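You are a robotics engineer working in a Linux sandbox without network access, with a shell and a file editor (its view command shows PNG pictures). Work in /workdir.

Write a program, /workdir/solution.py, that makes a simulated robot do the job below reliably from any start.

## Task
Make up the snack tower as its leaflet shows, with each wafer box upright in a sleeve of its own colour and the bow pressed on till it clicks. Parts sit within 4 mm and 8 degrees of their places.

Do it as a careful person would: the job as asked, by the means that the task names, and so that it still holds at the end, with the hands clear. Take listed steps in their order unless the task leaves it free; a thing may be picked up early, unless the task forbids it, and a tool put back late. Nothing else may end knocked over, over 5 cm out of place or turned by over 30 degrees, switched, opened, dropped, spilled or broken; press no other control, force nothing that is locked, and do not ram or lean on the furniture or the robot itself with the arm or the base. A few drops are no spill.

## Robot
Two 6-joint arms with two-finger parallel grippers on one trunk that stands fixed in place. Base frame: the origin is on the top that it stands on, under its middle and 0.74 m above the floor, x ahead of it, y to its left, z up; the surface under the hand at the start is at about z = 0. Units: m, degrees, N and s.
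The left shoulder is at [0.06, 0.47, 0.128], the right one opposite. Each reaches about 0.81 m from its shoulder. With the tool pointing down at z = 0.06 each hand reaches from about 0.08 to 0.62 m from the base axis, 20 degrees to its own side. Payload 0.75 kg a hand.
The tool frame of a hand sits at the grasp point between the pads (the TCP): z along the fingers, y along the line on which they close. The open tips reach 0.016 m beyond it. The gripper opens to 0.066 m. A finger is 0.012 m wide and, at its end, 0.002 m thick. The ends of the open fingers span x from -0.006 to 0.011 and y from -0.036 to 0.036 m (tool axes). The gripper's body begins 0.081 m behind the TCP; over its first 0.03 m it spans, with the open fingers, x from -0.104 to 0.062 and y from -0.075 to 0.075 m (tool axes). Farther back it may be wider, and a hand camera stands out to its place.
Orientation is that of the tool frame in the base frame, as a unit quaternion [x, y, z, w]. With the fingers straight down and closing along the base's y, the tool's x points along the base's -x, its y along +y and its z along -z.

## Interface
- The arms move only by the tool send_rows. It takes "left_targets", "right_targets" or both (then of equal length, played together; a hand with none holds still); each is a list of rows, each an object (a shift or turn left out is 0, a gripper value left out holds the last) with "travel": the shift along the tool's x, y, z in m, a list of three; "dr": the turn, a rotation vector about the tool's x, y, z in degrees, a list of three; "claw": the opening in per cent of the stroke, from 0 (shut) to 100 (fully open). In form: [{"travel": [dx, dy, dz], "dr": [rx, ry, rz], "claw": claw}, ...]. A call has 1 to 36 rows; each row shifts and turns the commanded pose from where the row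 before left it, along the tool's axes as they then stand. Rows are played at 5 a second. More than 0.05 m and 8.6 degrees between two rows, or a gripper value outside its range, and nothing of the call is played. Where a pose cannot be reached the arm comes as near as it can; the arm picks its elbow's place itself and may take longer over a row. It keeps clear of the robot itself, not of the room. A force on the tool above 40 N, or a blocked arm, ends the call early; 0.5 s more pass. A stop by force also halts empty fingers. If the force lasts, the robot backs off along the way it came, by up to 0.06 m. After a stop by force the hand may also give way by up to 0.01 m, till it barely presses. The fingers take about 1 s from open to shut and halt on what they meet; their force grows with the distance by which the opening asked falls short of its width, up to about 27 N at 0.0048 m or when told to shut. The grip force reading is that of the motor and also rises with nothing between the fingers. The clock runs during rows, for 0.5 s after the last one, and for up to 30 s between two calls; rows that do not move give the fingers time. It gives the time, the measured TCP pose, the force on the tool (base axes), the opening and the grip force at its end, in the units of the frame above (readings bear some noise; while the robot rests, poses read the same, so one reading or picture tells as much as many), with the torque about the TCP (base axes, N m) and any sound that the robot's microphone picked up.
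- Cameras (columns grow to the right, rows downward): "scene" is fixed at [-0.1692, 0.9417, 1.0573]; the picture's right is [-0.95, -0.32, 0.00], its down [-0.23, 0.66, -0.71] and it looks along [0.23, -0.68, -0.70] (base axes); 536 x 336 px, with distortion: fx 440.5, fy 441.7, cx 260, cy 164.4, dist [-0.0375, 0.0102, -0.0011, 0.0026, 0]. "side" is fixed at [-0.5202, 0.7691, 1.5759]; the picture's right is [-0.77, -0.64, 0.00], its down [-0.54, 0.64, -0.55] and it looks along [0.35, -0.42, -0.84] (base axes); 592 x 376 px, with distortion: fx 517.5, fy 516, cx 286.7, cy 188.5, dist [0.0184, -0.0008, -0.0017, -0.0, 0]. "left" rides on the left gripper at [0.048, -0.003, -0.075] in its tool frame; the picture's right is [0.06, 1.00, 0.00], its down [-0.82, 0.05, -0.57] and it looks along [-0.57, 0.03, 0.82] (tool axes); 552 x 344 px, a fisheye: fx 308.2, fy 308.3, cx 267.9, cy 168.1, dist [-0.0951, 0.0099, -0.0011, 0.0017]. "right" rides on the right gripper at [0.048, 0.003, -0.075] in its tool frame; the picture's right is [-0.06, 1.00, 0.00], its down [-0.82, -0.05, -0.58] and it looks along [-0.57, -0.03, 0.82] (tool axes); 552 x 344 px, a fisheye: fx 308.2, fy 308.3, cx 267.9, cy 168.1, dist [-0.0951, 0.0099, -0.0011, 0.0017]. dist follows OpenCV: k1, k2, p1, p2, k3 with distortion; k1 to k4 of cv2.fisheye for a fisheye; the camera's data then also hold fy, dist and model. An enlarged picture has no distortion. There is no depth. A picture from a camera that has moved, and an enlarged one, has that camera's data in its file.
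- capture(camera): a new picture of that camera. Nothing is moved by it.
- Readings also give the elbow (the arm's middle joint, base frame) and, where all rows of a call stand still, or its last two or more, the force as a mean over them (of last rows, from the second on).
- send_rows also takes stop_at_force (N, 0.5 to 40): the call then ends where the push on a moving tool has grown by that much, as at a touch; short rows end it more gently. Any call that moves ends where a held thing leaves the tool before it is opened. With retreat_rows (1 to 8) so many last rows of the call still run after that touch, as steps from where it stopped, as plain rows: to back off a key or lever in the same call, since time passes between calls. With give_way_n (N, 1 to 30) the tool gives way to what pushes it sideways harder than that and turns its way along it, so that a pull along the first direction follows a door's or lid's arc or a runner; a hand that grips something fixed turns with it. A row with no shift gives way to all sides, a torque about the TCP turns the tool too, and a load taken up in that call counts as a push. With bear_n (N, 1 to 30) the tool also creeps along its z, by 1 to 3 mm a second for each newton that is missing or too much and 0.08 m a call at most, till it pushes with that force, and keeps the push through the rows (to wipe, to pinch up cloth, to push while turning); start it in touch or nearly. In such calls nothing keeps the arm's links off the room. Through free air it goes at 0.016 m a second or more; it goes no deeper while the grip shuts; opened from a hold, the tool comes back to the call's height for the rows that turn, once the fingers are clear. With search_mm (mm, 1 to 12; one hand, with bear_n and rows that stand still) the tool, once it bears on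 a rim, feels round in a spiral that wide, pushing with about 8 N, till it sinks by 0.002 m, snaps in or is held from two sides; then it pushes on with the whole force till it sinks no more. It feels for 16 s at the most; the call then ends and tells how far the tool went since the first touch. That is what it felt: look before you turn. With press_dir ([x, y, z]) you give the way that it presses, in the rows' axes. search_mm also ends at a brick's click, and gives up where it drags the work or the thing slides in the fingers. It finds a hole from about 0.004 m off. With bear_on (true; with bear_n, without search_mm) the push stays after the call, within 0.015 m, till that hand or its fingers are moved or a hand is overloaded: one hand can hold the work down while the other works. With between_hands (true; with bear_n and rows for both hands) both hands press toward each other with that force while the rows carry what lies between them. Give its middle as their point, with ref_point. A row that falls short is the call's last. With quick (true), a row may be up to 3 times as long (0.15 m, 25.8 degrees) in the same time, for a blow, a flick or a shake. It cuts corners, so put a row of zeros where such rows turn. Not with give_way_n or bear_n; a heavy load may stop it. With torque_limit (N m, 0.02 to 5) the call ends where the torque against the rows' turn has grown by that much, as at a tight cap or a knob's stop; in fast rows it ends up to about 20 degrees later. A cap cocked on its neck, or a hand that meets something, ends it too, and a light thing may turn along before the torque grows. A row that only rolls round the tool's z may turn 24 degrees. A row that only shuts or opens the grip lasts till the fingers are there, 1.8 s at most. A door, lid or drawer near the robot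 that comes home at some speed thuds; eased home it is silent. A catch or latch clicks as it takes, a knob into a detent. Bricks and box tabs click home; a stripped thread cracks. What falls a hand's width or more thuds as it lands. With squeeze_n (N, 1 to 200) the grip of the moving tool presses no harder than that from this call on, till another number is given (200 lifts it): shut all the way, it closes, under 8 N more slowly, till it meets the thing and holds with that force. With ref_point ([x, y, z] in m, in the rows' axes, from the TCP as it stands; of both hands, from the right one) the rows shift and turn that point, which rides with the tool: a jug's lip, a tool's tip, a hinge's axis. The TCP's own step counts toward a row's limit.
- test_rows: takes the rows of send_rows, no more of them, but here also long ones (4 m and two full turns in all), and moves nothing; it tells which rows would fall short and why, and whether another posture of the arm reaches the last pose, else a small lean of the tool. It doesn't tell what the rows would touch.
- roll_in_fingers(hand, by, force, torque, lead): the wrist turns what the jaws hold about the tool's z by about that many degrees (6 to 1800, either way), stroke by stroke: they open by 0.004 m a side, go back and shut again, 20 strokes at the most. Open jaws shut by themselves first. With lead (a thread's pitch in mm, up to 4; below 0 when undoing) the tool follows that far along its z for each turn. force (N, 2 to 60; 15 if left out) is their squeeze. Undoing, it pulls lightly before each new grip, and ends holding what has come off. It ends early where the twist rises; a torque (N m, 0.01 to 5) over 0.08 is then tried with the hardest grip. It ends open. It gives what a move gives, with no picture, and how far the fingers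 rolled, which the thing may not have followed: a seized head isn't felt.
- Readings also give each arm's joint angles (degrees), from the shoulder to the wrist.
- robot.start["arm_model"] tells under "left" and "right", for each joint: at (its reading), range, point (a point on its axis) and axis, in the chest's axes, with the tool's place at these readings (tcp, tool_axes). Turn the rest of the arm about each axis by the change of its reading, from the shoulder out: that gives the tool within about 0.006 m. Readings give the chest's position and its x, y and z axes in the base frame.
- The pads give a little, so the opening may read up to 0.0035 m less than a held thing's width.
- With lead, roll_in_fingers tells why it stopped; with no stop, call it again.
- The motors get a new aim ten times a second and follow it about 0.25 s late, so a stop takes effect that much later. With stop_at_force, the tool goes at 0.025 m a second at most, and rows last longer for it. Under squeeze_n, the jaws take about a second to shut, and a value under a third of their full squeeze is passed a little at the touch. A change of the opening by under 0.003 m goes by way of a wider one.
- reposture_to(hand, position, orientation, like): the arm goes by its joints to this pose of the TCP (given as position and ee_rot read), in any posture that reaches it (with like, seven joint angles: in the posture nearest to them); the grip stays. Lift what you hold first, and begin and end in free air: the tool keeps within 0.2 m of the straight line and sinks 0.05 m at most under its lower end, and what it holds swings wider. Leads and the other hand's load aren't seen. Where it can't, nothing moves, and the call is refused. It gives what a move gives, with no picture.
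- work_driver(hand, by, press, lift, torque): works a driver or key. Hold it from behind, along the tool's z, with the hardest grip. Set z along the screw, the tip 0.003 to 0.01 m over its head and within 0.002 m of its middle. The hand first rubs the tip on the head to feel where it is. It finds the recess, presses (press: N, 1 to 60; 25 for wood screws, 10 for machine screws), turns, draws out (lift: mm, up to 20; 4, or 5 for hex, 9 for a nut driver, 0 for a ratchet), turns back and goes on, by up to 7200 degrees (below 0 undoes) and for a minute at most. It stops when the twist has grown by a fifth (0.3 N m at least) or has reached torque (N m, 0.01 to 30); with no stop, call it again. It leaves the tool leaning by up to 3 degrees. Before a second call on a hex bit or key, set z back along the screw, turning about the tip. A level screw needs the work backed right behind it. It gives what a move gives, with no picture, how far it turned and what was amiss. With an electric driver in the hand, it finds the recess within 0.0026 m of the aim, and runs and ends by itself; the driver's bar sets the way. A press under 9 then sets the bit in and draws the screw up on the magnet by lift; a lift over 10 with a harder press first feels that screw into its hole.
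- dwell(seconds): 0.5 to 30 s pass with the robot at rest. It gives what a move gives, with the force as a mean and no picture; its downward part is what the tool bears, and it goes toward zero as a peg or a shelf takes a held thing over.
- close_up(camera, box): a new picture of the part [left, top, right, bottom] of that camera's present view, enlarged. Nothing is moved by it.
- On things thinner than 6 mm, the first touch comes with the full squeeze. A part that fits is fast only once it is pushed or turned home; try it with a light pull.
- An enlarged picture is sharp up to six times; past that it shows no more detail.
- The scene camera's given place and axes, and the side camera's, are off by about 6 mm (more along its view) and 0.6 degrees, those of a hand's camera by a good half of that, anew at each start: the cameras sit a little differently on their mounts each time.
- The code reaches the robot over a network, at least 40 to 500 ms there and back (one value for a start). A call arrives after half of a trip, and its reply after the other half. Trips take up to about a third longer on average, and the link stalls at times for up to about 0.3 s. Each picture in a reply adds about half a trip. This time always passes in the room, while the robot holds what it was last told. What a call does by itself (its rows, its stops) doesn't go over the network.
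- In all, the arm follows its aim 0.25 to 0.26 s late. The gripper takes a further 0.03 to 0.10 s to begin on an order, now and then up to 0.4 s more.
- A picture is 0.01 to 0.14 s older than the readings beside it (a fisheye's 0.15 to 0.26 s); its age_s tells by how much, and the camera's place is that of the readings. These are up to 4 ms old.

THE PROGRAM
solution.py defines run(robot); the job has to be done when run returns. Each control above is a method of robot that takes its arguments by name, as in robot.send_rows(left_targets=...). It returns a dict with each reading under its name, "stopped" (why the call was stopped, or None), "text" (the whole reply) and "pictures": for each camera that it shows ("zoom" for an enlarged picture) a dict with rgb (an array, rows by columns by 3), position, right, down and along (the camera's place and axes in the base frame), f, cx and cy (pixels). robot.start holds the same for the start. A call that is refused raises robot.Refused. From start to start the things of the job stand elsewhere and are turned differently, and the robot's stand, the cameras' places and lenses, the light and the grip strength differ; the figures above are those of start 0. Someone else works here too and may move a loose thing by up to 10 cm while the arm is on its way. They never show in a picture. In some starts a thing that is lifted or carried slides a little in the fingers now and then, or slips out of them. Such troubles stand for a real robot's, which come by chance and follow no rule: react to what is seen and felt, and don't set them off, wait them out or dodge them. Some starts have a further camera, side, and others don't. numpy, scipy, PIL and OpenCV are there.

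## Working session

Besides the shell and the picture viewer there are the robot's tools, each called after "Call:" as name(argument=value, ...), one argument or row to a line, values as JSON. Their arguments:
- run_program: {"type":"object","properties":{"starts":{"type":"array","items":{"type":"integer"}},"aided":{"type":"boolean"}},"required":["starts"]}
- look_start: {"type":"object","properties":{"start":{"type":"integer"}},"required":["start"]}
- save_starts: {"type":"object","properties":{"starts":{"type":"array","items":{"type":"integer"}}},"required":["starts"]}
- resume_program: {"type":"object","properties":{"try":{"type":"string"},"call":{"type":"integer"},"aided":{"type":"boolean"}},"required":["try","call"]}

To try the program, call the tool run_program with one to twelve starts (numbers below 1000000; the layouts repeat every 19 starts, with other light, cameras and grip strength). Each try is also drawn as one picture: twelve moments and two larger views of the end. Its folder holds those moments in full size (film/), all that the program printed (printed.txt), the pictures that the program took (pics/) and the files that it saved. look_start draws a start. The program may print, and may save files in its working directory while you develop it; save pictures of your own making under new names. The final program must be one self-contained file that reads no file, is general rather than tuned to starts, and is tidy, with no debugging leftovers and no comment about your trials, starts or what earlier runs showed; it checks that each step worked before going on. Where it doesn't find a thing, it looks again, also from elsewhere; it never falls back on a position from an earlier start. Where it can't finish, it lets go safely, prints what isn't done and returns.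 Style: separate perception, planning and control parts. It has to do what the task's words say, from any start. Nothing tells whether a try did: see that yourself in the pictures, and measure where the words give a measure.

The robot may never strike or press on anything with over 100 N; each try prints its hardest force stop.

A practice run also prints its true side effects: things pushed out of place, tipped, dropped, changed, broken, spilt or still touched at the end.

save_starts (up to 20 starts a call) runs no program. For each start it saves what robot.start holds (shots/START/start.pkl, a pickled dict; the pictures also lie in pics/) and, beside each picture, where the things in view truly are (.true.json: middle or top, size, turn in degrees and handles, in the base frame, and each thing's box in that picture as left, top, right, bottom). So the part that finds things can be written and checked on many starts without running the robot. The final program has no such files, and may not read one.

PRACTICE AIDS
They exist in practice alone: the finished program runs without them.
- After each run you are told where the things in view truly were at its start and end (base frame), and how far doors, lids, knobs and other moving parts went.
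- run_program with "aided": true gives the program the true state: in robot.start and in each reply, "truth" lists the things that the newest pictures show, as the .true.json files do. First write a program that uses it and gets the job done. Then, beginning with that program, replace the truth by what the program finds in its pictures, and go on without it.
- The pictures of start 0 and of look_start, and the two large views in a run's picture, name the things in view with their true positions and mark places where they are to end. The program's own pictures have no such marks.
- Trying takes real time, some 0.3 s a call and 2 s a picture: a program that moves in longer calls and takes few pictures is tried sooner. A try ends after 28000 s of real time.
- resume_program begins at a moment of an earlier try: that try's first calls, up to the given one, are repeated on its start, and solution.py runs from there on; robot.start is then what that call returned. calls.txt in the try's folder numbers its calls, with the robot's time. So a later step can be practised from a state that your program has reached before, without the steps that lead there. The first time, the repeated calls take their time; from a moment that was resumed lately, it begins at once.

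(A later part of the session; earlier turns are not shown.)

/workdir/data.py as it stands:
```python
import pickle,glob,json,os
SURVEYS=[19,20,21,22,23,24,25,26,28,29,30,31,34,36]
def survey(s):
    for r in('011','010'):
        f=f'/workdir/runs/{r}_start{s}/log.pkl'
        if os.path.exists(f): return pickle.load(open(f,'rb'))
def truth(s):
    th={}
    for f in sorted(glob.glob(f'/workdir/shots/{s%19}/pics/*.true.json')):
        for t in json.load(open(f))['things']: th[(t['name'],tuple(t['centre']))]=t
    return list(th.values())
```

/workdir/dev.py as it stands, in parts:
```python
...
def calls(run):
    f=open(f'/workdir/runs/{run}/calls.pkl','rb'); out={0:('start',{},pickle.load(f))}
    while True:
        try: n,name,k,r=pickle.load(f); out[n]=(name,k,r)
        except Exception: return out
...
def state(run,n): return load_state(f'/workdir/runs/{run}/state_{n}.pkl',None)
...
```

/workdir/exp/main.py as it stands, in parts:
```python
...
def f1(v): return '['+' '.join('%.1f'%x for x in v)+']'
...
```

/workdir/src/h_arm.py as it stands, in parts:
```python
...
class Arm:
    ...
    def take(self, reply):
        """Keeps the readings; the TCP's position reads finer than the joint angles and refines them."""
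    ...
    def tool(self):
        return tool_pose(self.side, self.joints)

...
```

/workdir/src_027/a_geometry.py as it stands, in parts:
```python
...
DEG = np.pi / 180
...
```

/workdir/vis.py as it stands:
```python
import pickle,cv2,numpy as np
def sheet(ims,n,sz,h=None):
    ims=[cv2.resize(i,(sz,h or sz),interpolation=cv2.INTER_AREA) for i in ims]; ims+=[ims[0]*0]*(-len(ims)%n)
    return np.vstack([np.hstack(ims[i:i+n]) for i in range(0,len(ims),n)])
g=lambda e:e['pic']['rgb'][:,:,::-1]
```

```bash
cd /workdir; cat src/j_job.py
```

```text
# ======================================================================
# Control: the steps of the job
# ======================================================================

# Poses from which the left camera first looks over its half of the table: x, y, z, yaw and tilt. The right mirrors them.
FIRST_LOOKS = [(0.22, 0.17, 0.28, -75, 5), (0.14, 0.14, 0.3, 150, 15), (0.38, 0.14, 0.3, 60, 15), (0.08, 0.2, 0.3, 30, 15),
               (0.08, 0.26, 0.3, 0, 30), (0.14, 0.38, 0.3, -90, 0), (0.44, 0.38, 0.3, -90, 15), (0.44, 0.38, 0.3, 150, 30)]
# Views of the tower base for calibration: elevation, azimuth off the shoulder's direction, and roll.
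CALIBRATION = [(70, 0, 80), (62, -55, 0), (55, 0, 0), (62, 55, 0), (70, 0, -80), (76, 0, -150)]
SQUEEZE = {GREEN_BOX: 12, ORANGE_BOX: 12, TUBE: 18, TIER: 20, BOW: 22}
# The successive tries at a seat: a sideways shift in mm, and whether the other camera looks on from the side.
TRIES = [(0, 0, False)] * 3 + [(0, 0, True), (1.2, 0, False), (-1.2, 0, False), (0, 1.2, False), (0, -1.2, False),
                               (0, 0, True), (0, 0, False)]
# How many troubles in a row end the job, and how much costlier a grip counts after one.
PATIENCE, DISTRUST = 5, 0.6
# Shut fingers that open less than this hold nothing.
EMPTY = 0.004
JUST_GRIPPED = np.r_[0.003, 0.0007, 0.003, np.radians([0.7, 1.5, 0.7])]
CARRIED = np.r_[0.002, 0.0002, 0.004, np.radians([0.2, 1, 0.2])]


class Load:
    """A part in the fingers: its shape in the tool's axes as planned, and how it has shifted from there."""

    def __init__(self, move, tool):
        self.kind, self.origin, self.planned = move.thing.shape, move.start, move.grip
        self.shape = self.kind.moved(inverse(move.grip.tool))
        step = step_between(np.eye(4), inverse(tool) @ move.start @ move.grip.tool)
        self.slip, self.set_downs = nudged(np.eye(4), step * [1, 0, 1, 0, 1, 0]), 0

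    @property
    def swung(self):
        return norm(rot_log(self.slip[:3, :3])) > 8 * DEG

    @property
    def grip(self):
        return replace(self.planned, tool=self.planned.tool @ inverse(self.slip))

    @property
    def points(self):
        return apply(self.slip, np.concatenate([self.shape.corners, self.shape.points]))

    @property
    def foot(self):
        return apply(inverse(self.grip.tool), UP * self.kind.bottom)

    def thing(self, tool):
        return Thing(self.kind, tool @ inverse(self.grip.tool))


def holds(arm, grip):
    return -0.006 < arm.opening - grip.width < 0.004


class Job:
    def __init__(self, robot):
        self.world = World()
        sounds = set()
        self.arms = {side: Arm(robot, side, sounds) for side in SIDES}
        self.parked, self.random = set(), np.random.default_rng(0)
        self.look_due, self.checked = True, False
        self.unsure, self.leads = self.world.unsure, np.empty((0, 3))

    # ---- Moving about

    def other(self, arm):
        return next(other for other in self.arms.values() if other is not arm)

    def room(self, arm):
        other = self.other(arm)
        carried = other.load.thing(other.tool).solids if other.load else []
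        return Room(solids_of(self.world.things) + self.unsure + other.solids + carried)

    def gets_to(self, arm, goal):
        """Takes the arm to a tool pose if there is a free way; a hand that is down among things first rises."""
        room, load = self.room(arm), arm.load.points if arm.load else None
        self.parked.discard(arm.side)
        if room.clearance(arm.side, arm.joints, arm.opening, load) < -0.002 and arm.tool[2, 3] < 0.24:
            arm.rise(0.04)
        path = route(arm.side, arm.joints, goal, room, arm.opening, load)
        if path:
            arm.follow(path)
        return bool(path)

    def go(self, arm, goal):
        if not self.gets_to(arm, goal):
            raise Trouble(f"the {arm.side} arm finds no free way")

    def park(self, arm):
        if arm.side not in self.parked:
            self.go(arm, resting_place(arm.side))
            self.parked.add(arm.side)

    def clear_hands(self):
        """Sets down what is still held, and brings both hands open to their resting places."""
        for arm in sorted(self.arms.values(), key=lambda arm: arm.load is not None):
            if arm.load and arm.opening > EMPTY:
                self.set_aside(arm)
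            arm.load = None
            self.park(arm)
            arm.synchronise()
            arm.set_fingers(STROKE)

    def shots_from(self, arm, poses):
        """A shot from each of the poses that the arm can get to."""
        shots = []
        for T in poses:
            q = joints_for(arm.side, T)
            if within_limits(q) and self.room(arm).clearance(arm.side, q, arm.opening) > 0.015 and self.gets_to(arm, T):
                shots.append(arm.shoot())
        return shots

    def views_of(self, arm, groups, distances, elevations):
        """Moves the arm's camera round some groups of points, and yields a view from each of up to four places."""
        arm.set_fingers(STROKE)
        eyes = []
        for _ in range(4):
            poses = viewpoints(arm.eye, arm.joints, groups, self.room(arm), distances, elevations, eyes)
            if not any(self.gets_to(arm, T) for T in itertools.islice(poses, 0, 30, 3)):
                raise Trouble(f"the {arm.side} camera finds no place to look from")
            eyes.append(apply(arm.tool, arm.eye.mount[:3, 3]))
            yield arm.look()

    # ---- Looking over the table

    def look_over_table(self):
        """Finds the tower and the loose parts; where some are missing, it looks once more from other places."""
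        self.clear_hands()
        self.unsure = self.world.unsure
        try:
            views = self.survey() if self.world.board else self.first_survey()
            self.world.take_stock(views)
            self.leads = self.world.leads(views)
            if any(map(self.world.missing, GRIPS)):
                views = views[::2] + self.survey()
                self.world.take_stock(views)
                self.leads = self.world.leads(views)
        finally:
            self.unsure = [] if self.world.board else self.world.unsure

    def first_survey(self):
        """Calibrates both arms on the tower base, and gives views of the whole table."""
        near, wide = {}, {}
        for side, arm in self.arms.items():
            mirror, wander = SIDES[side], self.random.normal(size=5) * [0.01, 0.01, 0, 4, 2]
            first, *rest = [pose([x, y * mirror, z], pointing_down(yaw * mirror * DEG, tilt * DEG))
                            for x, y, z, yaw, tilt in FIRST_LOOKS + wander]
            self.go(arm, first)
            near[side] = [arm.shoot()]
            arm.eye.gains = white_balance([near[side][0].picture])
            target = search_base(arm.eye.view(near[side][0]))[:3, 3] + UP * 0.03
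            facing = heading(target - shoulder(side))
            near[side] += self.shots_from(arm, [
                sighting_pose(arm.eye.mount, target, 0.29, elevation, facing + azimuth * mirror, roll * mirror)
                for elevation, azimuth, roll in np.radians(CALIBRATION)])
            wide[side] = self.shots_from(arm, rest)
            self.park(arm)
        base = calibrate({side: arm.eye for side, arm in self.arms.items()}, near)
        views = [arm.eye.view(shot) for side, arm in self.arms.items() for shot in near[side][::2] + wide[side]]
        self.world.base.pose = peg_turn(base, nearest_views(views, base[:3, 3] + UP * POST_TOP))
        return views

    def survey(self):
        """Views that cover the table anew, above all the tower and the places where parts are or may be."""
        table = grid(np.arange(-0.1, 0.61, 0.04), np.arange(-0.52, 0.53, 0.04), [0.02])
        marked = np.array([*self.leads, *(thing.middle for thing in self.world.tower + self.world.loose)])
        points, need = np.concatenate([table, marked]), np.r_[np.ones(len(table)), np.full(len(marked), 12.0)]
        need[len(table):len(table) + len(self.leads)] = 60
        views = []
        for side, arm in self.arms.items():
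            own = need * np.where(points[:, 1] * SIDES[side] > -0.1, 1, 0.1)
            views.append(arm.look())
            for _ in range(8):
                T, shown = outlook(arm.eye, arm.joints, points, own, self.room(arm), self.random)
                views += map(arm.eye.view, self.shots_from(arm, [] if T is None else [T]))
                own, need = own * (1 - 0.6 * shown), need * (1 - 0.4 * shown)
            self.park(arm)
        return views

    def inspect(self, thing):
        """Looks at a lying part from close by, for its exact pose and for which end is up."""
        arm = min(self.arms.values(), key=lambda arm: norm(thing.middle - shoulder(arm.side)))
        self.park(self.other(arm))
        top = apply(thing.pose, thing.shape.points)
        views, balance = [], 0.0
        for view in self.views_of(arm, [top[top[:, 2] > thing.middle[2]] + UP * 0.012], (0.17, 0.21, 0.25), (50, 65)):
            views.append(view)
            if len(views) > 1:
                seen = confirm(thing, views, self.world.things)
                if seen is None:
                    raise Trouble(f"the {thing.shape.name} does not show where it was")
                thing.pose = self.world.grounded(seen).pose
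                balance = 1.0 if thing.shape is BOW else print_balance(seen, views)
                if abs(balance) > 0.25:
                    break
        thing.pose, thing.inspected = thing.pose @ pose(R=rot_x(np.pi * (balance < 0))), True

    # ---- Taking and putting down

    def reach_for(self, arm, move):
        """Checks from above that the thing is still there, and brings the fingers to it. False if it needs a new plan."""
        thing, grip = move.thing, move.grip
        self.park(self.other(arm))
        if arm.opening > grip.opening:
            arm.set_fingers(grip.opening)
        self.go(arm, raised(arm.side, move.start @ grip.tool, (move.start @ grip.tool)[2, 3] + 0.05))
        arm.synchronise()
        if arm.opening < grip.opening - 0.002:
            arm.set_fingers(grip.opening)
        seen = confirm(replace(thing, pose=move.start), [arm.look()], [t for t in self.world.things if t is not thing])
        if seen is None:
            raise Trouble(f"the {thing.shape.name} does not show where it was")
        change = step_between(move.start, seen.pose)
        thing.pose, move.start = self.world.grounded(seen).pose, seen.pose
        if norm(change[:3]) > 0.01 or norm(change[3:]) > 15 * DEG:
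            return False
        goal = seen.pose @ grip.tool
        arm.settle(shifted(goal, UP * 0.028), PAD, 0.002)
        if arm.lower(goal, 0.01) > 0.006:
            arm.rise(0.04)
            raise Hindrance(f"the fingers were held up above the {thing.shape.name}")
        arm.settle(goal, PAD, 0.0015, tries=2)
        return True

    def push(self, arm, move):
        shift = (move.goal - move.start)[:3, 3] * [1, 1, 0]
        arm.follow(straight(arm.side, arm.tool, shifted(arm.tool, shift + 0.01 * unit(shift)), 0.005), free=False)
        arm.rise(0.045)
        move.thing.pose, move.thing.inspected = move.goal, False

    def take(self, arm, move):
        thing, grip = move.thing, move.grip
        arm.set_fingers(0, squeeze_n=SQUEEZE[thing.shape])
        if not holds(arm, grip):
            self.let_go(arm, grip)
            raise Trouble(f"the fingers did not close on the {thing.shape.name}")
        self.world.loose.remove(thing)
        arm.load = Load(move, arm.tool)
        arm.rise(0.03)
        self.gauge(arm, arm.look(), JUST_GRIPPED)

    def let_go(self, arm, grip):
        arm.load = None
        arm.set_fingers(max(grip.release, arm.opening + 0.008))
        arm.rise(0.045)

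    def gauge(self, arm, view, spread=CARRIED):
        """Measures with the arm's own camera how the part sits in its fingers."""
        load, inward = arm.load, inverse(view.tool)
        if not holds(arm, load.grip):
            raise Trouble(f"the {load.kind.name} has slipped")
        around_it = [solid.moved(inward) for solid in solids_of(self.world.things)]
        fit = find_held(load.shape, load.slip, [view.moved(inward)], around_it, spread)
        if fit.quality > 0.3:
            load.slip = fit.pose
        elif fit.samples > 12 and open_match(load.thing(view.tool), [view], self.world.things) < 0:
            raise Trouble(f"the {load.kind.name} does not show in the fingers")

    def setting_pose(self, arm, place):
        """The tool pose that sets the held part at a place; it makes up for a slip as far as there is room."""
        planned, room = place @ arm.load.planned.tool, self.room(arm)
        poses = (nudged(planned, share * step_between(planned, place @ arm.load.grip.tool)) for share in (1, 0.7, 0.4))
        return next((T for T in poses if room.admits(arm.side, T, arm.opening)), planned)

    def put_down(self, arm, place, careful=True):
        """Sets the held part on the ground at a pose."""
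        load, ground = arm.load, apply(place, arm.load.kind.corners)[:, 2].min()

        def hovering(height):
            tool = self.setting_pose(arm, place)
            return shifted(tool, UP * (height + max(0, ground - apply(tool, load.points)[:, 2].min())))

        self.go(arm, hovering(0.025))
        if careful:
            self.gauge(arm, arm.look())
        arm.settle(hovering(0.012), tolerance=0.002)
        arm.lower(self.setting_pose(arm, place), 0.004, beyond=0.002 if careful else 0.008)
        self.let_go(arm, load.grip)
        self.world.loose.append(Thing(load.kind, place, inspected=True))

    def set_aside(self, arm):
        """Puts a part that could not be fitted back where it was; each further try is at another free spot."""
        load, world = arm.load, self.world
        places = places_to_set_down(arm.side, load.thing(arm.tool), load.grip, load.origin, world.things, world.ground)
        load.set_downs += 1
        self.put_down(arm, [load.origin, *itertools.islice(places, load.set_downs)][-1], careful=False)

    # ---- Fitting a part to the tower

    def sight(self, arm, seat, from_side=False):
        """Measures the held part and its host: with the arm's own camera where that shows both."""
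        view = arm.look()
        held = arm.load.thing(arm.tool)
        seen = seat.shape not in (TIER, BOW) and self.world.follow_host(seat.host, view, held.solids)
        self.gauge(arm, view)
        if from_side or arm.load.swung or not seen:
            self.sight_from_side(arm, seat)

    def sight_from_side(self, arm, seat):
        """Measures the held part against its host with the other arm's camera, from two sides."""
        load, host, views, inward = arm.load, seat.host, [], inverse(arm.tool)
        held, foot = load.thing(arm.tool), load.foot
        points = apply(held.pose, held.shape.corners)
        groups = [points[points[:, 2] < points[:, 2].min() + 0.026], apply(host.pose, host.shape.points[::2])]
        for view in self.views_of(self.other(arm), groups, (0.17, 0.21, 0.25, 0.29), (18, 28, 38)):
            seen = self.world.sight_host(host, view, held.solids + arm.solids)
            if seen is not None:
                views.append(view.moved(inward @ host.pose @ inverse(seen)))
            if len(views) == 2:
                break
        around_it = [solid.moved(inward) for solid in solids_of(self.world.tower)]
        fit = find_held(load.shape, load.slip, views, around_it, doubt(0.003, 2))
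        if fit.quality < 0.3:
            raise Trouble(f"the {host.shape.name} and the {load.kind.name} do not show from the side")
        if load.kind is BOW:
            fit = max(find_stem(load.planned.tool, fit.pose, load.slip, views, around_it), replace(fit, quality=0.35),
                      key=lambda fit: fit.quality)
        load.slip = fit.pose
        miss = load.foot - foot
        load.slip = shifted(load.slip, -miss)
        self.world.shift_tower(host, shifted(host.pose, -arm.tool[:3, :3] @ miss))

    def insert(self, arm, seat, local):
        """Lowers the held part into its seat; a part that is held up is lifted, measured again and tried anew."""
        load, height = arm.load, seat.depth + HOVER

        def seating():
            return seat.host.pose @ local @ load.grip.tool

        if seat.shape not in (TIER, BOW):
            self.go(arm, raised(arm.side, seating(), self.world.tower_top + 0.015 + load.foot[2]))
            self.sight(arm, seat)
        self.go(arm, shifted(seating(), UP * height))
        for x, y, from_side in TRIES:
            self.sight(arm, seat, from_side)
            tool, before, opening = shifted(seating(), [x / 1000, y / 1000, 0]), arm.tool, arm.opening
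            if load.swung and not self.room(arm).admits(arm.side, tool, arm.opening):
                raise Trouble(f"the {seat.shape.name} has swung too far in the fingers")
            arm.settle(shifted(tool, UP * height), load.foot, 0.0025)
            if norm((apply(before, load.foot) - apply(tool, load.foot))[:2]) > 0.007:
                continue
            left = arm.lower(tool, 0.003, beyond=0.002, tip=load.foot, rim=seat.depth)
            if seat.shape is BOW:
                on_pin = left < 0.0075 and abs(arm.opening - opening) < SLIDING
                if arm.clicked or (on_pin and self.press(arm, tool)):
                    return
            elif left < 0.006:
                self.gauge(arm, arm.look())
                if arm.tool[2, 3] - seating()[2, 3] < 0.006:
                    return
            arm.rise(seating()[2, 3] + height - arm.tool[2, 3])
        raise Trouble(f"the {seat.shape.name} does not go into its place")

    def press(self, arm, goal):
        """Presses the held part down ever harder, and tells whether it clicked."""
        arm.lower(goal, 0.003, beyond=0.018, lag=0.018)
        arm.relax()
        return arm.clicked

    def check_seated(self, arm, seat, local):
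        view, world = arm.look(), self.world
        if seat.shape is not TIER:
            world.follow_host(seat.host, view, seat.shape.at(seat.pose))
        fit = fit_edges(shape_edges(seat.shape, solids_of(world.tower)), seat.host.pose @ local, [view], doubt(0.003, 3))
        if fit.quality < 0.3 or not world.accept(seat, fit.pose):
            raise Trouble(f"the {seat.shape.name} does not sit in its place")

    def fit(self, arm, move, seat):
        local = inverse(seat.host.pose) @ move.goal
        self.insert(arm, seat, local)
        seat.filled = seat.shape is BOW
        self.let_go(arm, move.grip)
        self.park(self.other(arm))
        if not seat.filled:
            self.check_seated(arm, seat, local)

    def carry_out(self, move, seat):
        arm = self.arms[move.side]
        if not self.reach_for(arm, move):
            return
        if not move.grip.width:
            self.push(arm, move)
            return
        self.take(arm, move)
        if seat:
            self.fit(arm, move, seat)
        else:
            self.put_down(arm, move.goal)

    # ---- Deciding what to do next

    def next_move(self, seats):
        """The next move toward filling these seats, and the seat if that move ends in one."""
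        world = self.world
        parts = [thing for thing in world.loose if any(seat.shape is thing.shape for seat in seats)]
        places = {shape: [seat.pose for seat in seats if seat.shape is shape] for shape in GRIPS}
        rises = seats[0].rises
        for least in (0.0, -0.003):
            moves = [plan_fitting([thing], places[thing.shape], rises, world.things, least) for thing in parts]
            if any(moves):
                move = min(filter(None, moves), key=lambda move: move.cost)
                return move, min(seats, key=lambda seat: norm((seat.pose - move.goal)[:3, 3]))
            for thing in parts:
                if thing.lying and not thing.inspected:
                    self.inspect(thing)
                move = plan_standing(thing, places[thing.shape], rises, world.things, world.ground, least)
                if thing.lying and not move:
                    move = (plan_laying(thing, world.things, world.ground, least)
                            or plan_pushing(thing, world.things, world.ground, least))
                if move:
                    return move, None
        raise Trouble(f"no way is found to bring a {seats[0].shape.name} to its place")

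    def check_tower(self):
        """Looks at the finished tower from both sides."""
        groups, views = [np.concatenate([apply(thing.pose, thing.shape.corners[::4]) for thing in self.world.tower])], []
        for arm in self.arms.values():
            views += itertools.islice(self.views_of(arm, groups, (0.3, 0.35), (35, 50)), 2)
            self.park(arm)
        self.world.review_tower(views)

    def step(self):
        """Does the next thing: a look over the table if that is due, else a move, else the last check."""
        if self.look_due:
            self.look_over_table()
            self.look_due = False
        elif self.world.open_seats:
            move, seat = self.next_move(self.world.open_seats)
            try:
                self.carry_out(move, seat)
            except Trouble:
                move.grip.cost += DISTRUST
                raise
        else:
            self.clear_hands()
            self.checked = True
            self.check_tower()
            if self.world.open_seats:
                raise Trouble(f"a {self.world.open_seats[0].shape.name} has left its place")

    def work(self):
        """Works through the leaflet's steps, and looks over the table anew when one goes wrong."""
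        troubles, steps, most = 0, 0, 0
        while troubles < PATIENCE and steps < 6 * PATIENCE and (self.world.open_seats or not self.checked):
            try:
                self.step()
            except (Trouble, ValueError) as trouble:
                print(f"Trying again: {trouble}.")
                troubles, self.look_due = troubles + 1, troubles > 1 or not isinstance(trouble, Hindrance)
            steps += 1
            if len(self.world.placed) > most:
                troubles, steps, most = 0, 0, len(self.world.placed)

    def leave(self):
        """Ends with empty hands; one that finds no way lets its part down where it is, and rises."""
        with suppress(Trouble):
            return self.clear_hands()
        for arm in self.arms.values():
            with suppress(Trouble):
                if arm.load:
                    arm.lower(shifted(arm.tool, -UP * apply(arm.tool, arm.load.points)[:, 2].min()), 0.004)
                    self.let_go(arm, arm.load.grip)
                arm.rise(max(0.0, 0.3 - arm.tool[2, 3]))


def run(robot):
    job = Job(robot)
    job.work()
    job.leave()
    left_over = [seat.shape.name for seat in job.world.seats if not seat.filled]
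    print("Not in place: " + ", ".join(left_over) + "." if left_over else "The tower is made up.")
```

```bash
cd /workdir; cat dev.py; cat exp/main.py; cat build.sh; cat ed.py
```

```text
import glob,pickle,time,sys
for f in sorted(glob.glob('/workdir/src/[a-y]_*.py')): exec(compile(open(f).read(),f,'exec'))
from data import *
from vis import sheet
np.set_printoptions(linewidth=200,suppress=True,precision=2)
def rpose(r,h): return pose(r[h+'_position'],Rotation.from_quat(r[h+'_ee_rot']).as_matrix())
def draw(view,srcs,sc=1.5,im=None,col=(255,255,0)):
    if im is None: im=cv2.resize(np.ascontiguousarray(view.picture['rgb'][:,:,::-1]),None,fx=sc,fy=sc,interpolation=cv2.INTER_CUBIC)
    for e,T in srcs:
        P,D,_=e(view,T)
        if not len(P): continue
        k=view.seen[view.index(view.project(P))]; P=P[k];D=D[k]
        for a,b in zip(view.project(P-D*9e-4),view.project(P+D*9e-4)): cv2.line(im,tuple((((a+.5)*sc-.5)*16).astype(int)),tuple((((b+.5)*sc-.5)*16).astype(int)),col,1,cv2.LINE_AA,4)
    return im
MM=np.r_[[1e3]*3,[1/DEG]*3]
import devlib
NOM={h:pose([.048,-.003*SIDES[h],-.074],rot_exp(np.radians(r))) for h,r in (('left',[-28.09,-26.41,83.65]),('right',[-26.85,-28.51,90.21]))}
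def survey_shots(s):
    log,mv=survey(s); out={}
    for h in SIDES:
        qs=[m[3] for m in mv if m[0]==h][-8:-1]
        out[h]=[(e['pic'],joints_for(h,devlib.fk(h,q))) for e,q in zip([e for e in log if e['cam']==h],qs)]
    return out
def refine_dims(build,g,items,names,rounds=5,span=3,fixed=()):
    """items: [view,pose]; build(g)->Shape"""
    g=np.array(g,float)
    for it in range(rounds):
        S=build(g); n=len(g); A=np.diag([1e12 if k in fixed else 1/.003**2 for k in names]); b=np.zeros(n); Q=[]
        Sd=[build(g+1e-7*v) for v in np.eye(n)]
        for item in items:
            v=item[0]; f=fit_edges(shape_edges(S),item[1],[v],doubt(.01,3),(span*2,span)); item[1]=T=f.pose; Q.append(f.quality)
            allp=lambda S:joined([s.edges(v.eye) for s in S.at(T)])[0]
            P0=allp(S); P,D,C=shape_edges(S)(v,T); idx=np.array([np.abs(P0-p).sum(1).argmin() for p in P]); sh=v.seen[v.index(v.project(P))]
            off,st,jac,_=trace_edges(v,P,D,C,T[:3,3],span); vt=st*np.exp(-.5*(off/(span/2))**2); k=vt.argmax(1); r=off[np.arange(len(k)),k]; w=vt.max(1)
            cols=[]
            for s in Sd:
                P1=allp(s); cols.append((((P1-P0)/1e-7)[idx][sh]*jac[:,:3]).sum(1) if len(P1)==len(P0) else 0*r)
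            J=np.c_[np.array(cols).T,jac]; H=J.T@(J*w[:,None]); gg=J.T@(w*r); H[n:,n:]+=np.diag(1/doubt(.01,3)**2); K=H[:n,n:]@np.linalg.inv(H[n:,n:]); A+=H[:n,:n]-K@H[n:,:n]; b+=gg[:n]-K@gg[n:]
        g=g+np.linalg.solve(A,b); print(' '.join('%s %.2f'%(k,x*1e3) for k,x in zip(names,g)),'q %.3f'%np.mean(Q))
    return g
def survey_views(s):
    cal=pickle.load(open('/workdir/cal.pkl','rb')); hands={h:HandEye(h,NOM[h]) for h in SIDES}
    for h in SIDES: vars(hands[h]).update(cal[s][0][h])
    return [hands[h].view(Shot(p,q,.066)) for h,v in survey_shots(s).items() for p,q in v],cal[s][1]
def mosaic(views,T,xs,ys):
    P=apply(T,grid(xs,ys,[0])); ims=[]
    for v in views:
        u=v.project(P).astype(np.float32); im=cv2.remap(v.picture['rgb'].astype(np.float32),u[:,0].reshape(len(xs),-1),u[:,1].reshape(len(xs),-1),cv2.INTER_LINEAR)
        im[~v.seen[v.index(u)].reshape(len(xs),-1)]=np.nan; ims.append(im)
    return np.nan_to_num(np.nanmedian(ims,0)).astype(np.uint8)[:,:,::-1].copy()
def calls(run):
    f=open(f'/workdir/runs/{run}/calls.pkl','rb'); out={0:('start',{},pickle.load(f))}
    while True:
        try: n,name,k,r=pickle.load(f); out[n]=(name,k,r)
        except Exception: return out
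exec(open('/workdir/exp/main.py').read().split('def instrument')[0])
def state(run,n): return load_state(f'/workdir/runs/{run}/state_{n}.pkl',None)
def view_at(C,n,job):
    name,k,r=C[n]; arm=job.arms[k['camera']]; m=n
    while arm.side+'_position' not in C[m][2]: m-=1
    arm.take(C[m][2]); return arm.eye.view(Shot(r['pictures'][arm.side],arm.read,arm.opening))
def views_in(C,a,b,job): return [view_at(C,n,job) for n in range(a,b+1) if n in C and C[n][0]=='capture']
def show(ims,n=2,w=552,h=344): cv2.imwrite('/workdir/v/m.png',sheet(ims,n,w,h))
def last_state(run,n):
    return state(run,max(k for k in (int(f.split('_')[-1][:-4]) for f in glob.glob(f'/workdir/runs/{run}/state_*.pkl')) if k<=n))
def pics(run,ns,n=3,w=552,h=344):
    C=calls(run); show([C[k][2]['pictures'][C[k][1]['camera']]['rgb'][:,:,::-1] for k in ns],n,w,h)

import sys, pickle, time, traceback, io, os, builtins
MM=np.r_[[1e3]*3,[1/DEG]*3]
SHAPES={s.name:s for s in(BASE,PEG,TIER,BOW,TUBE,GREEN_BOX,ORANGE_BOX,BOARD,LEAFLET)}
class Recorder:
    def __init__(self, robot):
        self.robot=robot; self.start=robot.start; self.Refused=robot.Refused; self.calls=[]; self.f=open('log.txt','w',buffering=1); self.truth=robot.start.get('truth'); self.n0=0; self.store=open('calls.pkl','wb'); pickle.dump(self.start,self.store); self.t=0
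    def note(self,*a): builtins.print('#%d t%.0f c%.0f'%(self.n0,self.t,time.process_time()),*a,file=self.f)
    def __getattr__(self,name):
        def call(**k):
            try: r=getattr(self.robot,name)(**k)
            except self.robot.Refused as e: self.note('REFUSED',name,e); raise
            self.n0+=1; pickle.dump((self.n0,name,k,r),self.store); self.store.flush(); self.t=r.get('time_s',self.t); self.last=r
            if r.get('truth'): self.truth=r['truth']
            if r.get('stopped'): self.note('STOP',name,r['stopped'])
            for line in r.get('text','').split('\n'):
                if line.startswith('heard'): self.note('SOUND',line[:200])
            return r
        return call
def dump_state(job,name):
    class P(pickle.Pickler):
        def persistent_id(s,o):
            if isinstance(o,Shape) and SHAPES.get(o.name) is o: return ('shape',o.name)
            if isinstance(o,Recorder): return ('robot',)
            if isinstance(o,View): return ('view',{k:(v if k not in('lab','shares','evidence','glare') else None) for k,v in vars(o).items() if k!='picture'},{k:v for k,v in o.picture.items() if k!='rgb'})
            if isinstance(o,type) and globals().get(o.__name__) is o and o.__name__ in('Job','World','Thing','Seat','Arm','HandEye','Load'): return ('class',o.__name__)
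    P(open(name,'wb')).dump(job)
def load_state(name,R):
    class U(pickle.Unpickler):
        def persistent_load(s,p):
            if p[0]=='view': v=View.__new__(View); vars(v).update(p[1]); v.picture=p[2]; return v
            return SHAPES[p[1]] if p[0]=='shape' else R if p[0]=='robot' else globals()[p[1]]
    job=U(open(name,'rb')).load()
    for a in job.arms.values(): vars(a).setdefault('sounds',set())
    return job
def f1(v): return '['+' '.join('%.1f'%x for x in v)+']'
def instrument(R):
    G=globals(); G['print']=lambda *a:R.note('PRINT',*a,'' if sys.exc_info()[0] in(None,Trouble,Hindrance) else traceback.format_exc())
    def wrap(owner,name,after,before=None):
        f=owner[name] if owner is G else getattr(owner,name)
        def g(*a,**k):
            if before: before(*a,**k)
            r=f(*a,**k)
            msg=after(r,*a,**k) if after else None
            if msg: R.note(name,msg)
            return r
        owner.__setitem__(name,g) if owner is G else setattr(owner,name,g)
    def nearest(p):
        if not R.truth: return ''
        t=min(R.truth,key=lambda t:norm(t['centre']-p)); return 'TRUE %s %s y%s t%s'%(t['name'],f1(np.array(t['centre'])*1e3),t.get('yaw'),t.get('tilt'))
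    desc=lambda t:'%s%s%s'%(t.shape.name[:2],f1(t.middle*1e3),'L' if t.lying else '')
    wrap(World,'take_stock',lambda r,w,v:'base %s %.1f; '%(f1(w.base.pose[:3,3]*1e3),heading(w.base.pose[:,0])/DEG)+' '.join(map(desc,w.loose))+' missing %s filled %s'%([w.missing(s) for s in GRIPS],''.join('01'[int(s.filled)] for s in w.seats)))
    om=G['open_match']; oms=[]
    def om2(*a): oms.append(om(*a)); return oms[-1]
    G['open_match']=om2
    wrap(World,'review_tower',lambda r,w,v:'%s %s'%(q(),' '.join('%.2f'%x for x in oms)),lambda *a:oms.clear())
    wrap(G,'calibrate',lambda r,h,s:[f1(x.offsets/DEG) for x in h.values()])
    wrap(G,'find_held',lambda r,s,slip,v,*a,**k:'q%.2f n%d %s from %s'%(r.quality,r.samples,f1(step_between(np.eye(4),r.pose)*MM),f1(step_between(np.eye(4),slip)*MM)))
    wrap(G,'print_balance',lambda r,*a:'%.2f'%r)
    fe=G['fit_edges']; last=[None]
    def fe2(*a,**k): last[0]=fe(*a,**k); return last[0]
    G['fit_edges']=fe2; q=lambda:'q%.2f n%d'%(last[0].quality,last[0].samples)
    rf=G['refit']; fits=[]
    def rf2(*a,**k): fits.append(rf(*a,**k)); return fits[-1]
    G['refit']=rf2
    def conf(r,t,v,*a,**k):
        f=max(fits,key=lambda f:f.quality)
        return None if len(v)>4 and (r is not None or t.middle[2]>.06) else '%s %s q%.2f n%d %s'%(desc(t),r is not None,f.quality,f.samples,f1(step_between(t.pose,f.pose)*MM))
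    wrap(G,'confirm',conf,lambda *a,**k:fits.clear())
    wrap(World,'sight_host',lambda r,w,h,*a:'%s %s'%(q(),f1(step_between(levelled(h.pose),last[0].pose)*MM)+' FAILED'*(r is None)))
    wrap(Arm,'settle',lambda r,a,goal,tip=(0,0,0),*x,**k:norm((apply(a.tool,tip)-apply(goal,tip))[:2])>.0021 and f1((apply(a.tool,tip)-apply(goal,tip))*1e3))
    tr=[]
    wrap(Arm,'aim_at',lambda r,a,*x:tr.append(a.tool))
    def low(r,a,goal,*x,tip=(0,0,0),rim=None,**k):
        P=np.array([apply(T,tip)-apply(goal,tip) for T in tr])*1e3; s='left %.1f n%d F%s op%.1f '%(r*1e3,len(P)-1,f1(R.last[a.side+'_ft_force']),a.opening*1e3)
        if rim is None: return s+'end '+f1(P[-1,:2])
        return s+'rim%.0f '%(rim*1e3)+' '.join('%.0f:%.1f'%(p[2]-rim*1e3,norm(p[:2])) for p in P)
    wrap(Arm,'lower',low,lambda a,*x,**k:tr.__setitem__(slice(None),[a.tool]))
    wrap(G,'find_stem',lambda r,g,slip,*a:'q%.2f n%d %s'%(r.quality,r.samples,f1(step_between(slip,r.pose)*MM)))
    wrap(Arm,'set_fingers',lambda r,a,o,**k:o==0 and '%.1f -> %.1f F%.1f'%(o*1e3,a.opening*1e3,R.last[a.side+'_grasp_force']))
    wrap(Job,'check_seated',lambda r,j,a,s,g:'%s miss %s %s'%(q(),f1(step_between(s.pose,last[0].pose)[:3]*1e3),nearest(Thing(s.shape,s.pose).middle)))
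    wrap(Job,'next_move',lambda r,j,s:'==== %s %s w%.0f lean%.0f cost%.1f -> %s %s'%(r[0].side,desc(r[0].thing),r[0].grip.width*1e3,np.arctan2(r[0].grip.tool[2,0],-r[0].grip.tool[2,2])/DEG,r[0].cost,f1(r[0].goal[:3,3]*1e3),'seat' if r[1] else 'ground'),lambda j,s:dump_state(j,'state_%d.pkl'%R.n0))
def run(robot):
    R=Recorder(robot); instrument(R)
    try:
        if RESUME:
            job=load_state('/workdir/runs/%s/state_%d.pkl'%RESUME,R); R.n0=RESUME[1]
        else:
            job=Job(R)
        if STEPS: job.world.steps=[job.world.steps[i] for i in STEPS]
        job.look_due=not RESUME; job.checked=False
        for T in (job.world.base.pose,job.world.tier.pose): u,_,vt=np.linalg.svd(T[:3,:3]); T[:3,:3]=u@vt
        job.work(); job.leave(); R.note('END',''.join('01'[int(s.filled)] for s in job.world.seats),'rss',__import__('resource').getrusage(0).ru_maxrss//1024)
    except Exception: R.note(traceback.format_exc())
#!/bin/bash
# usage: build.sh [STEPS] [RESUME]  -> solution.py (dev harness)
cd /workdir; cat src/[a-y]_*.py exp/main.py > solution.py; echo "STEPS=${1:-0}; RESUME=${2:-None}" >> solution.py; python3 -m py_compile solution.py && wc -l solution.py
def sub(path,old,new,count=1):
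    p='/workdir/src/'+path; s=open(p).read()
    assert s.count(old)>=1,(path,old[:70])
    assert count!=1 or s.count(old)==1,('ambiguous',path,old[:70])
    open(p,'w').write(s.replace(old,new))
def between(path,a,b,new):
    p='/workdir/src/'+path; s=open(p).read(); i=s.index(a); j=s.index(b,i) if b else len(s)
    open(p,'w').write(s[:i]+new+s[j:])
```

```bash
cd /workdir; grep -nE "PRINT|STOP|take_stock|REFUSED|END|Traceback|MOVE" runs/028_start85/log.txt | cut -c1-260; ls runs/028_start85 | head -30
```

```text
3:#66 t160 c67 take_stock base [210.8 43.8 8.4] 82.8; gr[84.5 315.2 8.9]L gr[365.2 249.3 56.5] gr[243.1 194.0 56.5] or[401.5 4.4 56.5] or[378.1 70.0 56.5] or[159.8 212.5 56.5] tu[107.6 -188.6 11.2]L tu[62.2 -145.3 38.0] tu[95.9 -263.5 38.0] tu[304.1 -134.9 47.
72:#261 t480 c157 PRINT Trying again: the left camera finds no place to look from. 
73:#261 t480 c162 PRINT Trying again: the left arm finds no free way. 
74:#261 t480 c168 PRINT Trying again: the left arm finds no free way. 
75:#261 t480 c173 PRINT Trying again: the left arm finds no free way. 
76:#261 t480 c178 PRINT Trying again: the left arm finds no free way. 
78:#270 t525 c184 END 011011000000 rss 397
calls.pkl
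calls.txt
film
film.png
log.txt
pics
printed.txt
solution.py
state_103.pkl
state_141.pkl
state_184.pkl
state_223.pkl
state_66.pkl
```

```bash
cd /workdir; sed -n '55,80p' runs/028_start85/log.txt | cut -c1-260; tail -22 runs/028_start85/calls.txt | cut -c1-200
```

```text
#223 t399 c85 check_seated q0.74 n34 miss [0.5 -0.2 -0.8] 
#223 t399 c85 next_move ==== right or[401.5 4.4 56.5] w44 lean-14 cost2.7 -> [186.2 104.6 64.8] seat
#228 t412 c87 confirm or[401.5 4.4 56.5] True q0.80 n42 [-0.6 -0.1 -0.4 0.0 0.0 0.1]
#233 t419 c87 lower left 0.8 n3 F[0.6 0.9 2.9] op60.1 end [1.1 -1.2]
#236 t423 c87 set_fingers 0.0 -> 43.1 F11.6
#238 t425 c87 find_held q0.81 n46 [-1.4 -0.0 -0.2 -0.3 0.2 0.2] from [0.7 0.0 0.7 0.0 0.2 0.0]
#240 t431 c88 sight_host q0.59 n50 [0.8 -1.4 -1.3 0.2 -0.3 0.2]
#240 t431 c88 find_held q0.81 n36 [-1.6 -0.1 -0.2 -0.3 0.4 0.2] from [-1.4 -0.0 -0.2 -0.3 0.2 0.2]
#242 t434 c89 sight_host q0.55 n23 [-0.1 -0.3 0.2 -0.0 -0.0 0.1] FAILED
#242 t434 c89 find_held q0.72 n27 [-1.6 -0.1 -0.2 -0.3 0.5 0.1] from [-1.6 -0.1 -0.2 -0.3 0.4 0.2]
#245 t444 c93 sight_host q0.63 n244 [-1.3 1.7 1.7 -0.6 0.1 -0.7]
#248 t462 c100 sight_host q0.61 n237 [-2.4 -0.2 1.6 -0.4 -0.1 -0.3]
#248 t462 c101 find_held q0.47 n99 [-0.3 0.4 -0.3 -0.5 0.0 0.3] from [-1.6 -0.1 -0.2 -0.3 0.5 0.1]
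#256 t472 c101 lower left 24.4 n7 F[5.0 14.5 5.4] op43.1 rim26 15:1.5 8:7.9 7:2.8 7:0.8 -1:0.8 -1:0.5 -1:1.0 -1:0.9
#258 t474 c101 sight_host q0.56 n23 [-0.7 -0.9 -0.5 -0.0 -0.0 0.1] FAILED
#258 t474 c101 find_held q0.72 n25 [-1.6 -0.2 -0.3 -0.5 0.5 0.3] from [-0.9 -0.3 -0.4 -0.5 0.0 0.3]
#261 t480 c105 sight_host q0.59 n243 [-2.8 -0.8 1.8 -0.6 -0.2 -0.2]
#261 t480 c157 PRINT Trying again: the left camera finds no place to look from. 
#261 t480 c162 PRINT Trying again: the left arm finds no free way. 
#261 t480 c168 PRINT Trying again: the left arm finds no free way. 
#261 t480 c173 PRINT Trying again: the left arm finds no free way. 
#261 t480 c178 PRINT Trying again: the left arm finds no free way. 
#267 t520 c184 lower left 42.7 n5 F[5.5 13.9 6.8] op43.1 end [-0.2 0.4]
#270 t525 c184 END 011011000000 rss 397
249 464.5 s send_rows
250 465.7 s send_rows
251 466.8 s send_rows
252 467.9 s send_rows
253 469.0 s send_rows
254 470.2 s send_rows
255 471.3 s send_rows
256 472.4 s send_rows
257 473.7 s send_rows
258 473.9 s capture
259 475.5 s send_rows
260 479.5 s send_rows
261 479.7 s capture
262 514.9 s send_rows
263 516.0 s send_rows
264 517.1 s send_rows
265 518.2 s send_rows
266 519.4 s send_rows
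267 520.4 s send_rows
268 521.8 s send_rows
269 524.1 s send_rows
270 525.2 s send_rows
```

View /workdir/runs/028_start85/film.png

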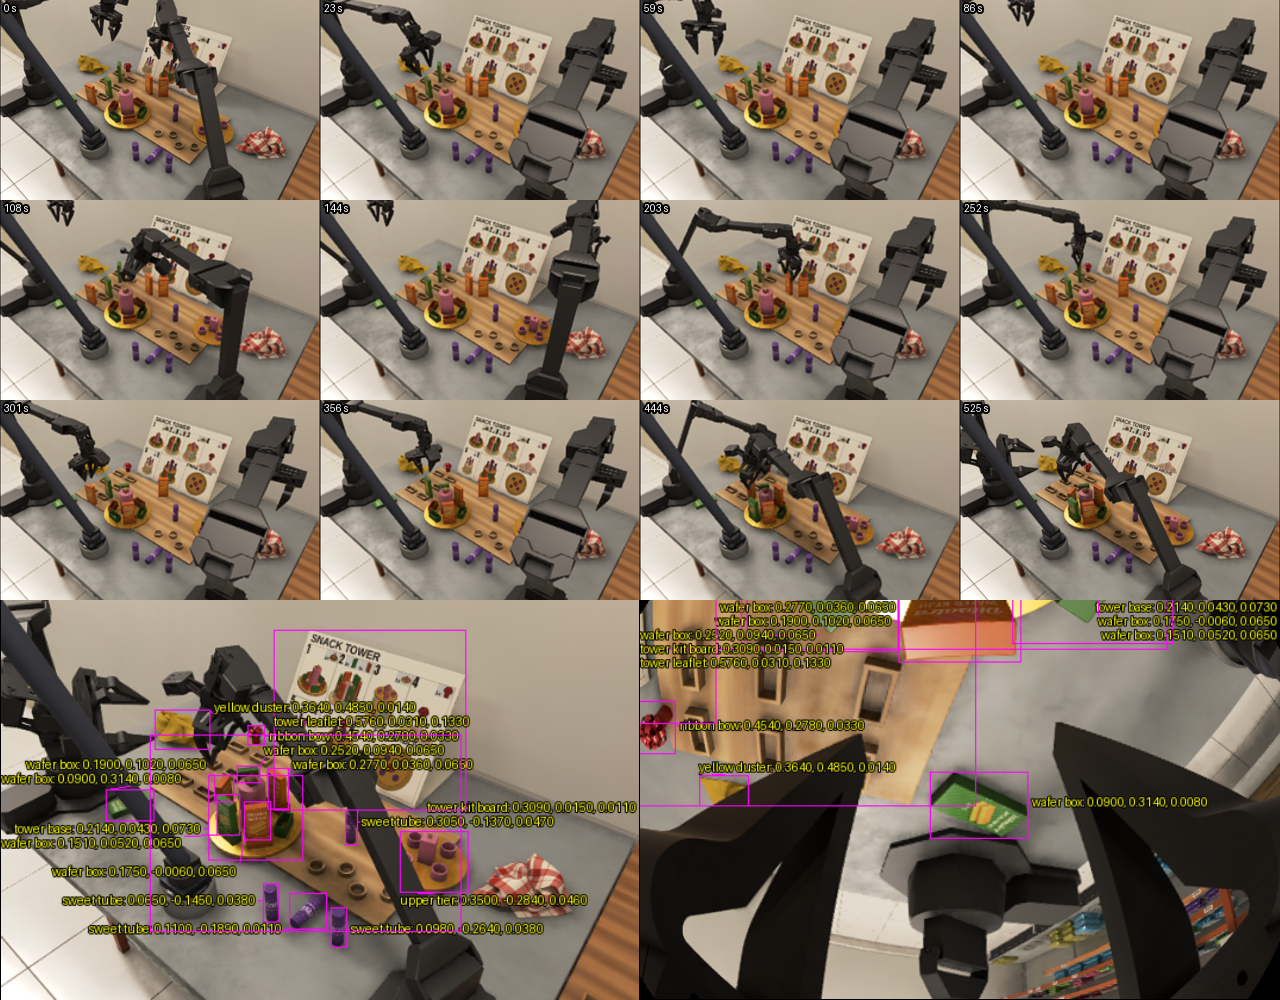

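```bash
cd /workdir; export OMP_NUM_THREADS=1 OPENBLAS_NUM_THREADS=1; cat > a1.py <<'E'
exec(open('/workdir/dev.py').read())
run='028_start85'; C=calls(run); job=state(run,223)
for n in range(240,271):
    name,k,r=C[n]
    if 'left_position' in r:
        for a in job.arms.values(): a.take(r)
        L,R=job.arms['left'],job.arms['right']
        print(n,name,[x for x in k][:1],len(list(k.values())[0]) if name=='send_rows' else '','L',f1(L.joints/DEG),f1(L.tool[:3,3]*1e3),f1(r['left_ft_force']),'R',f1(R.joints/DEG),f1(R.tool[:3,3]*1e3),f1(r['right_ft_force']),[l for l in r['text'].split('\n') if 'short' in l or 'meet' in l])
E
python3 a1.py
```

```text
241 send_rows ['right_targets'] 7 L [-5.8 -30.4 104.8 0.0 105.7 -6.0] [247.5 451.0 297.8] [1.3 -0.3 0.0] R [74.8 41.2 43.0 8.3 82.9 -38.6] [186.2 102.5 151.1] [-2.9 -7.2 -1.3] []
243 send_rows ['left_targets'] 2 L [-5.9 -30.5 104.8 0.1 105.7 -6.0] [247.4 451.1 297.9] [2.5 0.7 1.1] R [74.7 41.3 43.0 8.3 82.9 -38.7] [186.5 102.5 150.8] [-2.9 -6.8 -0.7] []
244 send_rows ['left_targets'] 18 L [-30.9 28.0 92.8 -48.7 101.5 34.5] [285.5 163.7 120.3] [0.9 -1.2 3.5] R [74.7 41.4 42.9 8.4 83.1 -38.7] [186.7 102.2 149.8] [-2.8 -5.7 -1.1] []
246 send_rows ['left_targets'] 36 L [-113.3 -6.2 110.2 37.1 93.8 71.8] [64.9 177.3 208.7] [-0.5 -1.3 2.9] R [74.7 41.7 42.8 8.4 83.1 -38.7] [186.9 102.5 148.1] [-1.2 -3.0 -0.4] []
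247 send_rows ['left_targets'] 10 L [-121.2 11.7 114.8 59.6 88.3 87.8] [49.2 119.7 145.8] [-0.1 -1.9 2.1] R [74.7 41.7 42.8 8.4 83.1 -38.7] [186.9 102.5 147.8] [-1.0 -3.3 -0.1] []
249 send_rows ['right_targets'] 2 L [-121.3 11.8 114.9 59.6 88.3 87.8] [49.1 119.9 145.3] [-0.7 -0.8 3.2] R [75.1 42.8 41.0 7.8 84.6 -38.7] [184.9 103.1 145.8] [-4.9 -15.7 -4.1] []
250 send_rows ['right_targets'] 2 L [-121.3 11.8 115.0 59.6 88.3 87.8] [49.4 120.2 145.1] [-0.1 0.1 2.7] R [75.1 42.7 42.4 7.8 84.7 -38.7] [183.8 99.0 138.4] [4.9 17.6 2.8] []
251 send_rows ['right_targets'] 2 L [-121.3 11.8 115.0 59.6 88.3 87.8] [49.4 120.3 144.9] [0.0 -0.1 1.8] R [75.1 42.7 42.7 7.7 83.4 -38.7] [185.1 102.3 137.9] [5.2 15.4 2.6] []
252 send_rows ['right_targets'] 2 L [-121.3 11.8 115.1 59.7 88.2 87.8] [49.4 120.3 144.7] [-1.0 -0.3 1.8] R [75.1 42.6 42.9 7.7 82.8 -38.7] [185.4 103.7 137.5] [3.6 14.7 4.0] []
253 send_rows ['right_targets'] 2 L [-121.3 11.9 115.1 59.7 88.2 87.8] [49.4 120.2 144.6] [-0.4 -0.7 2.4] R [75.1 42.5 44.5 7.9 81.3 -38.8] [185.0 103.9 130.0] [5.2 17.6 2.7] []
254 send_rows ['right_targets'] 2 L [-121.3 11.9 115.1 59.7 88.2 87.8] [49.4 120.3 144.5] [-0.6 0.3 1.9] R [75.1 42.5 44.6 7.9 81.2 -38.8] [185.0 104.2 130.1] [3.6 10.9 0.6] []
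255 send_rows ['right_targets'] 2 L [-121.3 11.9 115.1 59.7 88.2 87.8] [49.4 120.3 144.3] [-0.5 0.3 2.1] R [75.1 42.3 45.0 7.8 80.6 -39.0] [185.2 104.9 129.6] [4.9 14.6 5.6] []
256 send_rows ['right_targets'] 2 L [-121.3 11.9 115.1 59.7 88.2 87.8] [49.4 120.3 144.2] [-0.1 -0.1 1.8] R [75.1 41.8 46.0 7.8 79.8 -39.0] [185.1 104.3 129.4] [5.0 14.5 5.4] []
257 send_rows ['right_targets'] 3 L [-121.3 11.9 115.1 59.7 88.2 87.8] [49.4 120.4 144.1] [-0.2 0.9 1.2] R [75.1 42.9 40.8 7.8 84.1 -38.4] [185.5 105.5 146.2] [-4.4 -16.0 -4.7] []
259 send_rows ['left_targets'] 2 L [-121.3 11.9 115.2 59.7 88.2 87.8] [49.4 120.5 143.8] [0.3 1.3 1.9] R [75.1 42.9 40.7 7.8 84.1 -38.4] [185.6 105.7 146.4] [-1.2 -4.6 -0.8] []
260 send_rows ['left_targets'] 2 L [-121.7 12.1 115.7 59.7 88.2 86.4] [48.0 122.6 141.6] [0.5 -1.3 2.9] R [75.1 43.0 40.7 7.8 84.1 -38.4] [185.6 105.8 145.8] [-1.1 -4.0 -0.8] []
262 send_rows ['left_targets'] 22 L [-121.6 0.2 98.2 61.9 102.7 112.3] [48.9 123.6 299.7] [-0.5 -0.6 -3.5] R [75.1 43.3 40.6 7.8 84.1 -38.4] [185.6 106.1 142.5] [-0.1 -1.9 0.0] []
263 send_rows ['right_targets'] 2 L [-121.6 0.1 98.1 61.9 102.8 112.3] [48.9 123.7 300.2] [-0.5 -0.1 -4.5] R [75.1 43.3 41.7 7.9 83.2 -38.5] [185.4 106.3 137.8] [4.6 14.8 2.4] []
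264 send_rows ['right_targets'] 2 L [-121.7 0.1 98.1 61.9 102.8 112.3] [48.6 124.0 300.6] [-0.8 -0.5 -3.3] R [75.1 43.1 42.6 7.9 82.4 -38.6] [185.1 106.1 134.2] [5.7 17.1 3.4] []
265 send_rows ['right_targets'] 2 L [-121.7 0.1 98.1 62.0 102.9 112.3] [48.7 124.0 301.0] [-1.2 0.0 -2.7] R [75.1 43.1 43.3 8.0 81.6 -38.8] [185.3 106.8 131.2] [5.2 16.7 2.0] []
266 send_rows ['right_targets'] 2 L [-121.6 0.1 98.0 61.9 102.8 112.3] [49.0 123.8 301.2] [0.6 -1.1 -4.2] R [75.1 42.6 44.2 7.9 80.9 -38.5] [185.3 106.3 131.3] [5.0 15.2 4.7] []
267 send_rows ['right_targets'] 2 L [-121.6 0.0 98.0 62.0 102.8 112.3] [49.0 123.8 301.6] [-0.1 -0.2 -3.0] R [75.1 42.0 45.3 7.9 80.0 -38.5] [185.3 105.9 131.2] [5.5 13.9 6.8] []
268 send_rows ['right_targets'] 2 L [-121.6 0.0 97.9 62.0 102.8 112.3] [49.0 123.8 302.1] [0.3 -1.2 -3.2] R [75.1 42.0 45.6 7.9 79.6 -38.5] [185.4 106.3 130.2] [2.1 12.0 2.4] []
269 send_rows ['right_targets'] 8 L [-121.6 -0.1 97.8 61.9 102.9 112.3] [49.2 124.1 302.8] [-0.7 -1.1 -1.7] R [75.1 44.6 32.1 8.0 90.6 -37.0] [184.5 106.1 175.7] [-4.7 -15.9 -5.7] []
270 send_rows ['right_targets'] 2 L [-121.6 -0.1 97.8 62.0 102.9 112.3] [49.3 124.1 303.0] [-1.3 -1.8 -2.2] R [75.1 46.1 27.4 8.0 93.7 -36.9] [184.7 106.5 184.7] [-3.7 -15.1 -5.2] []
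```

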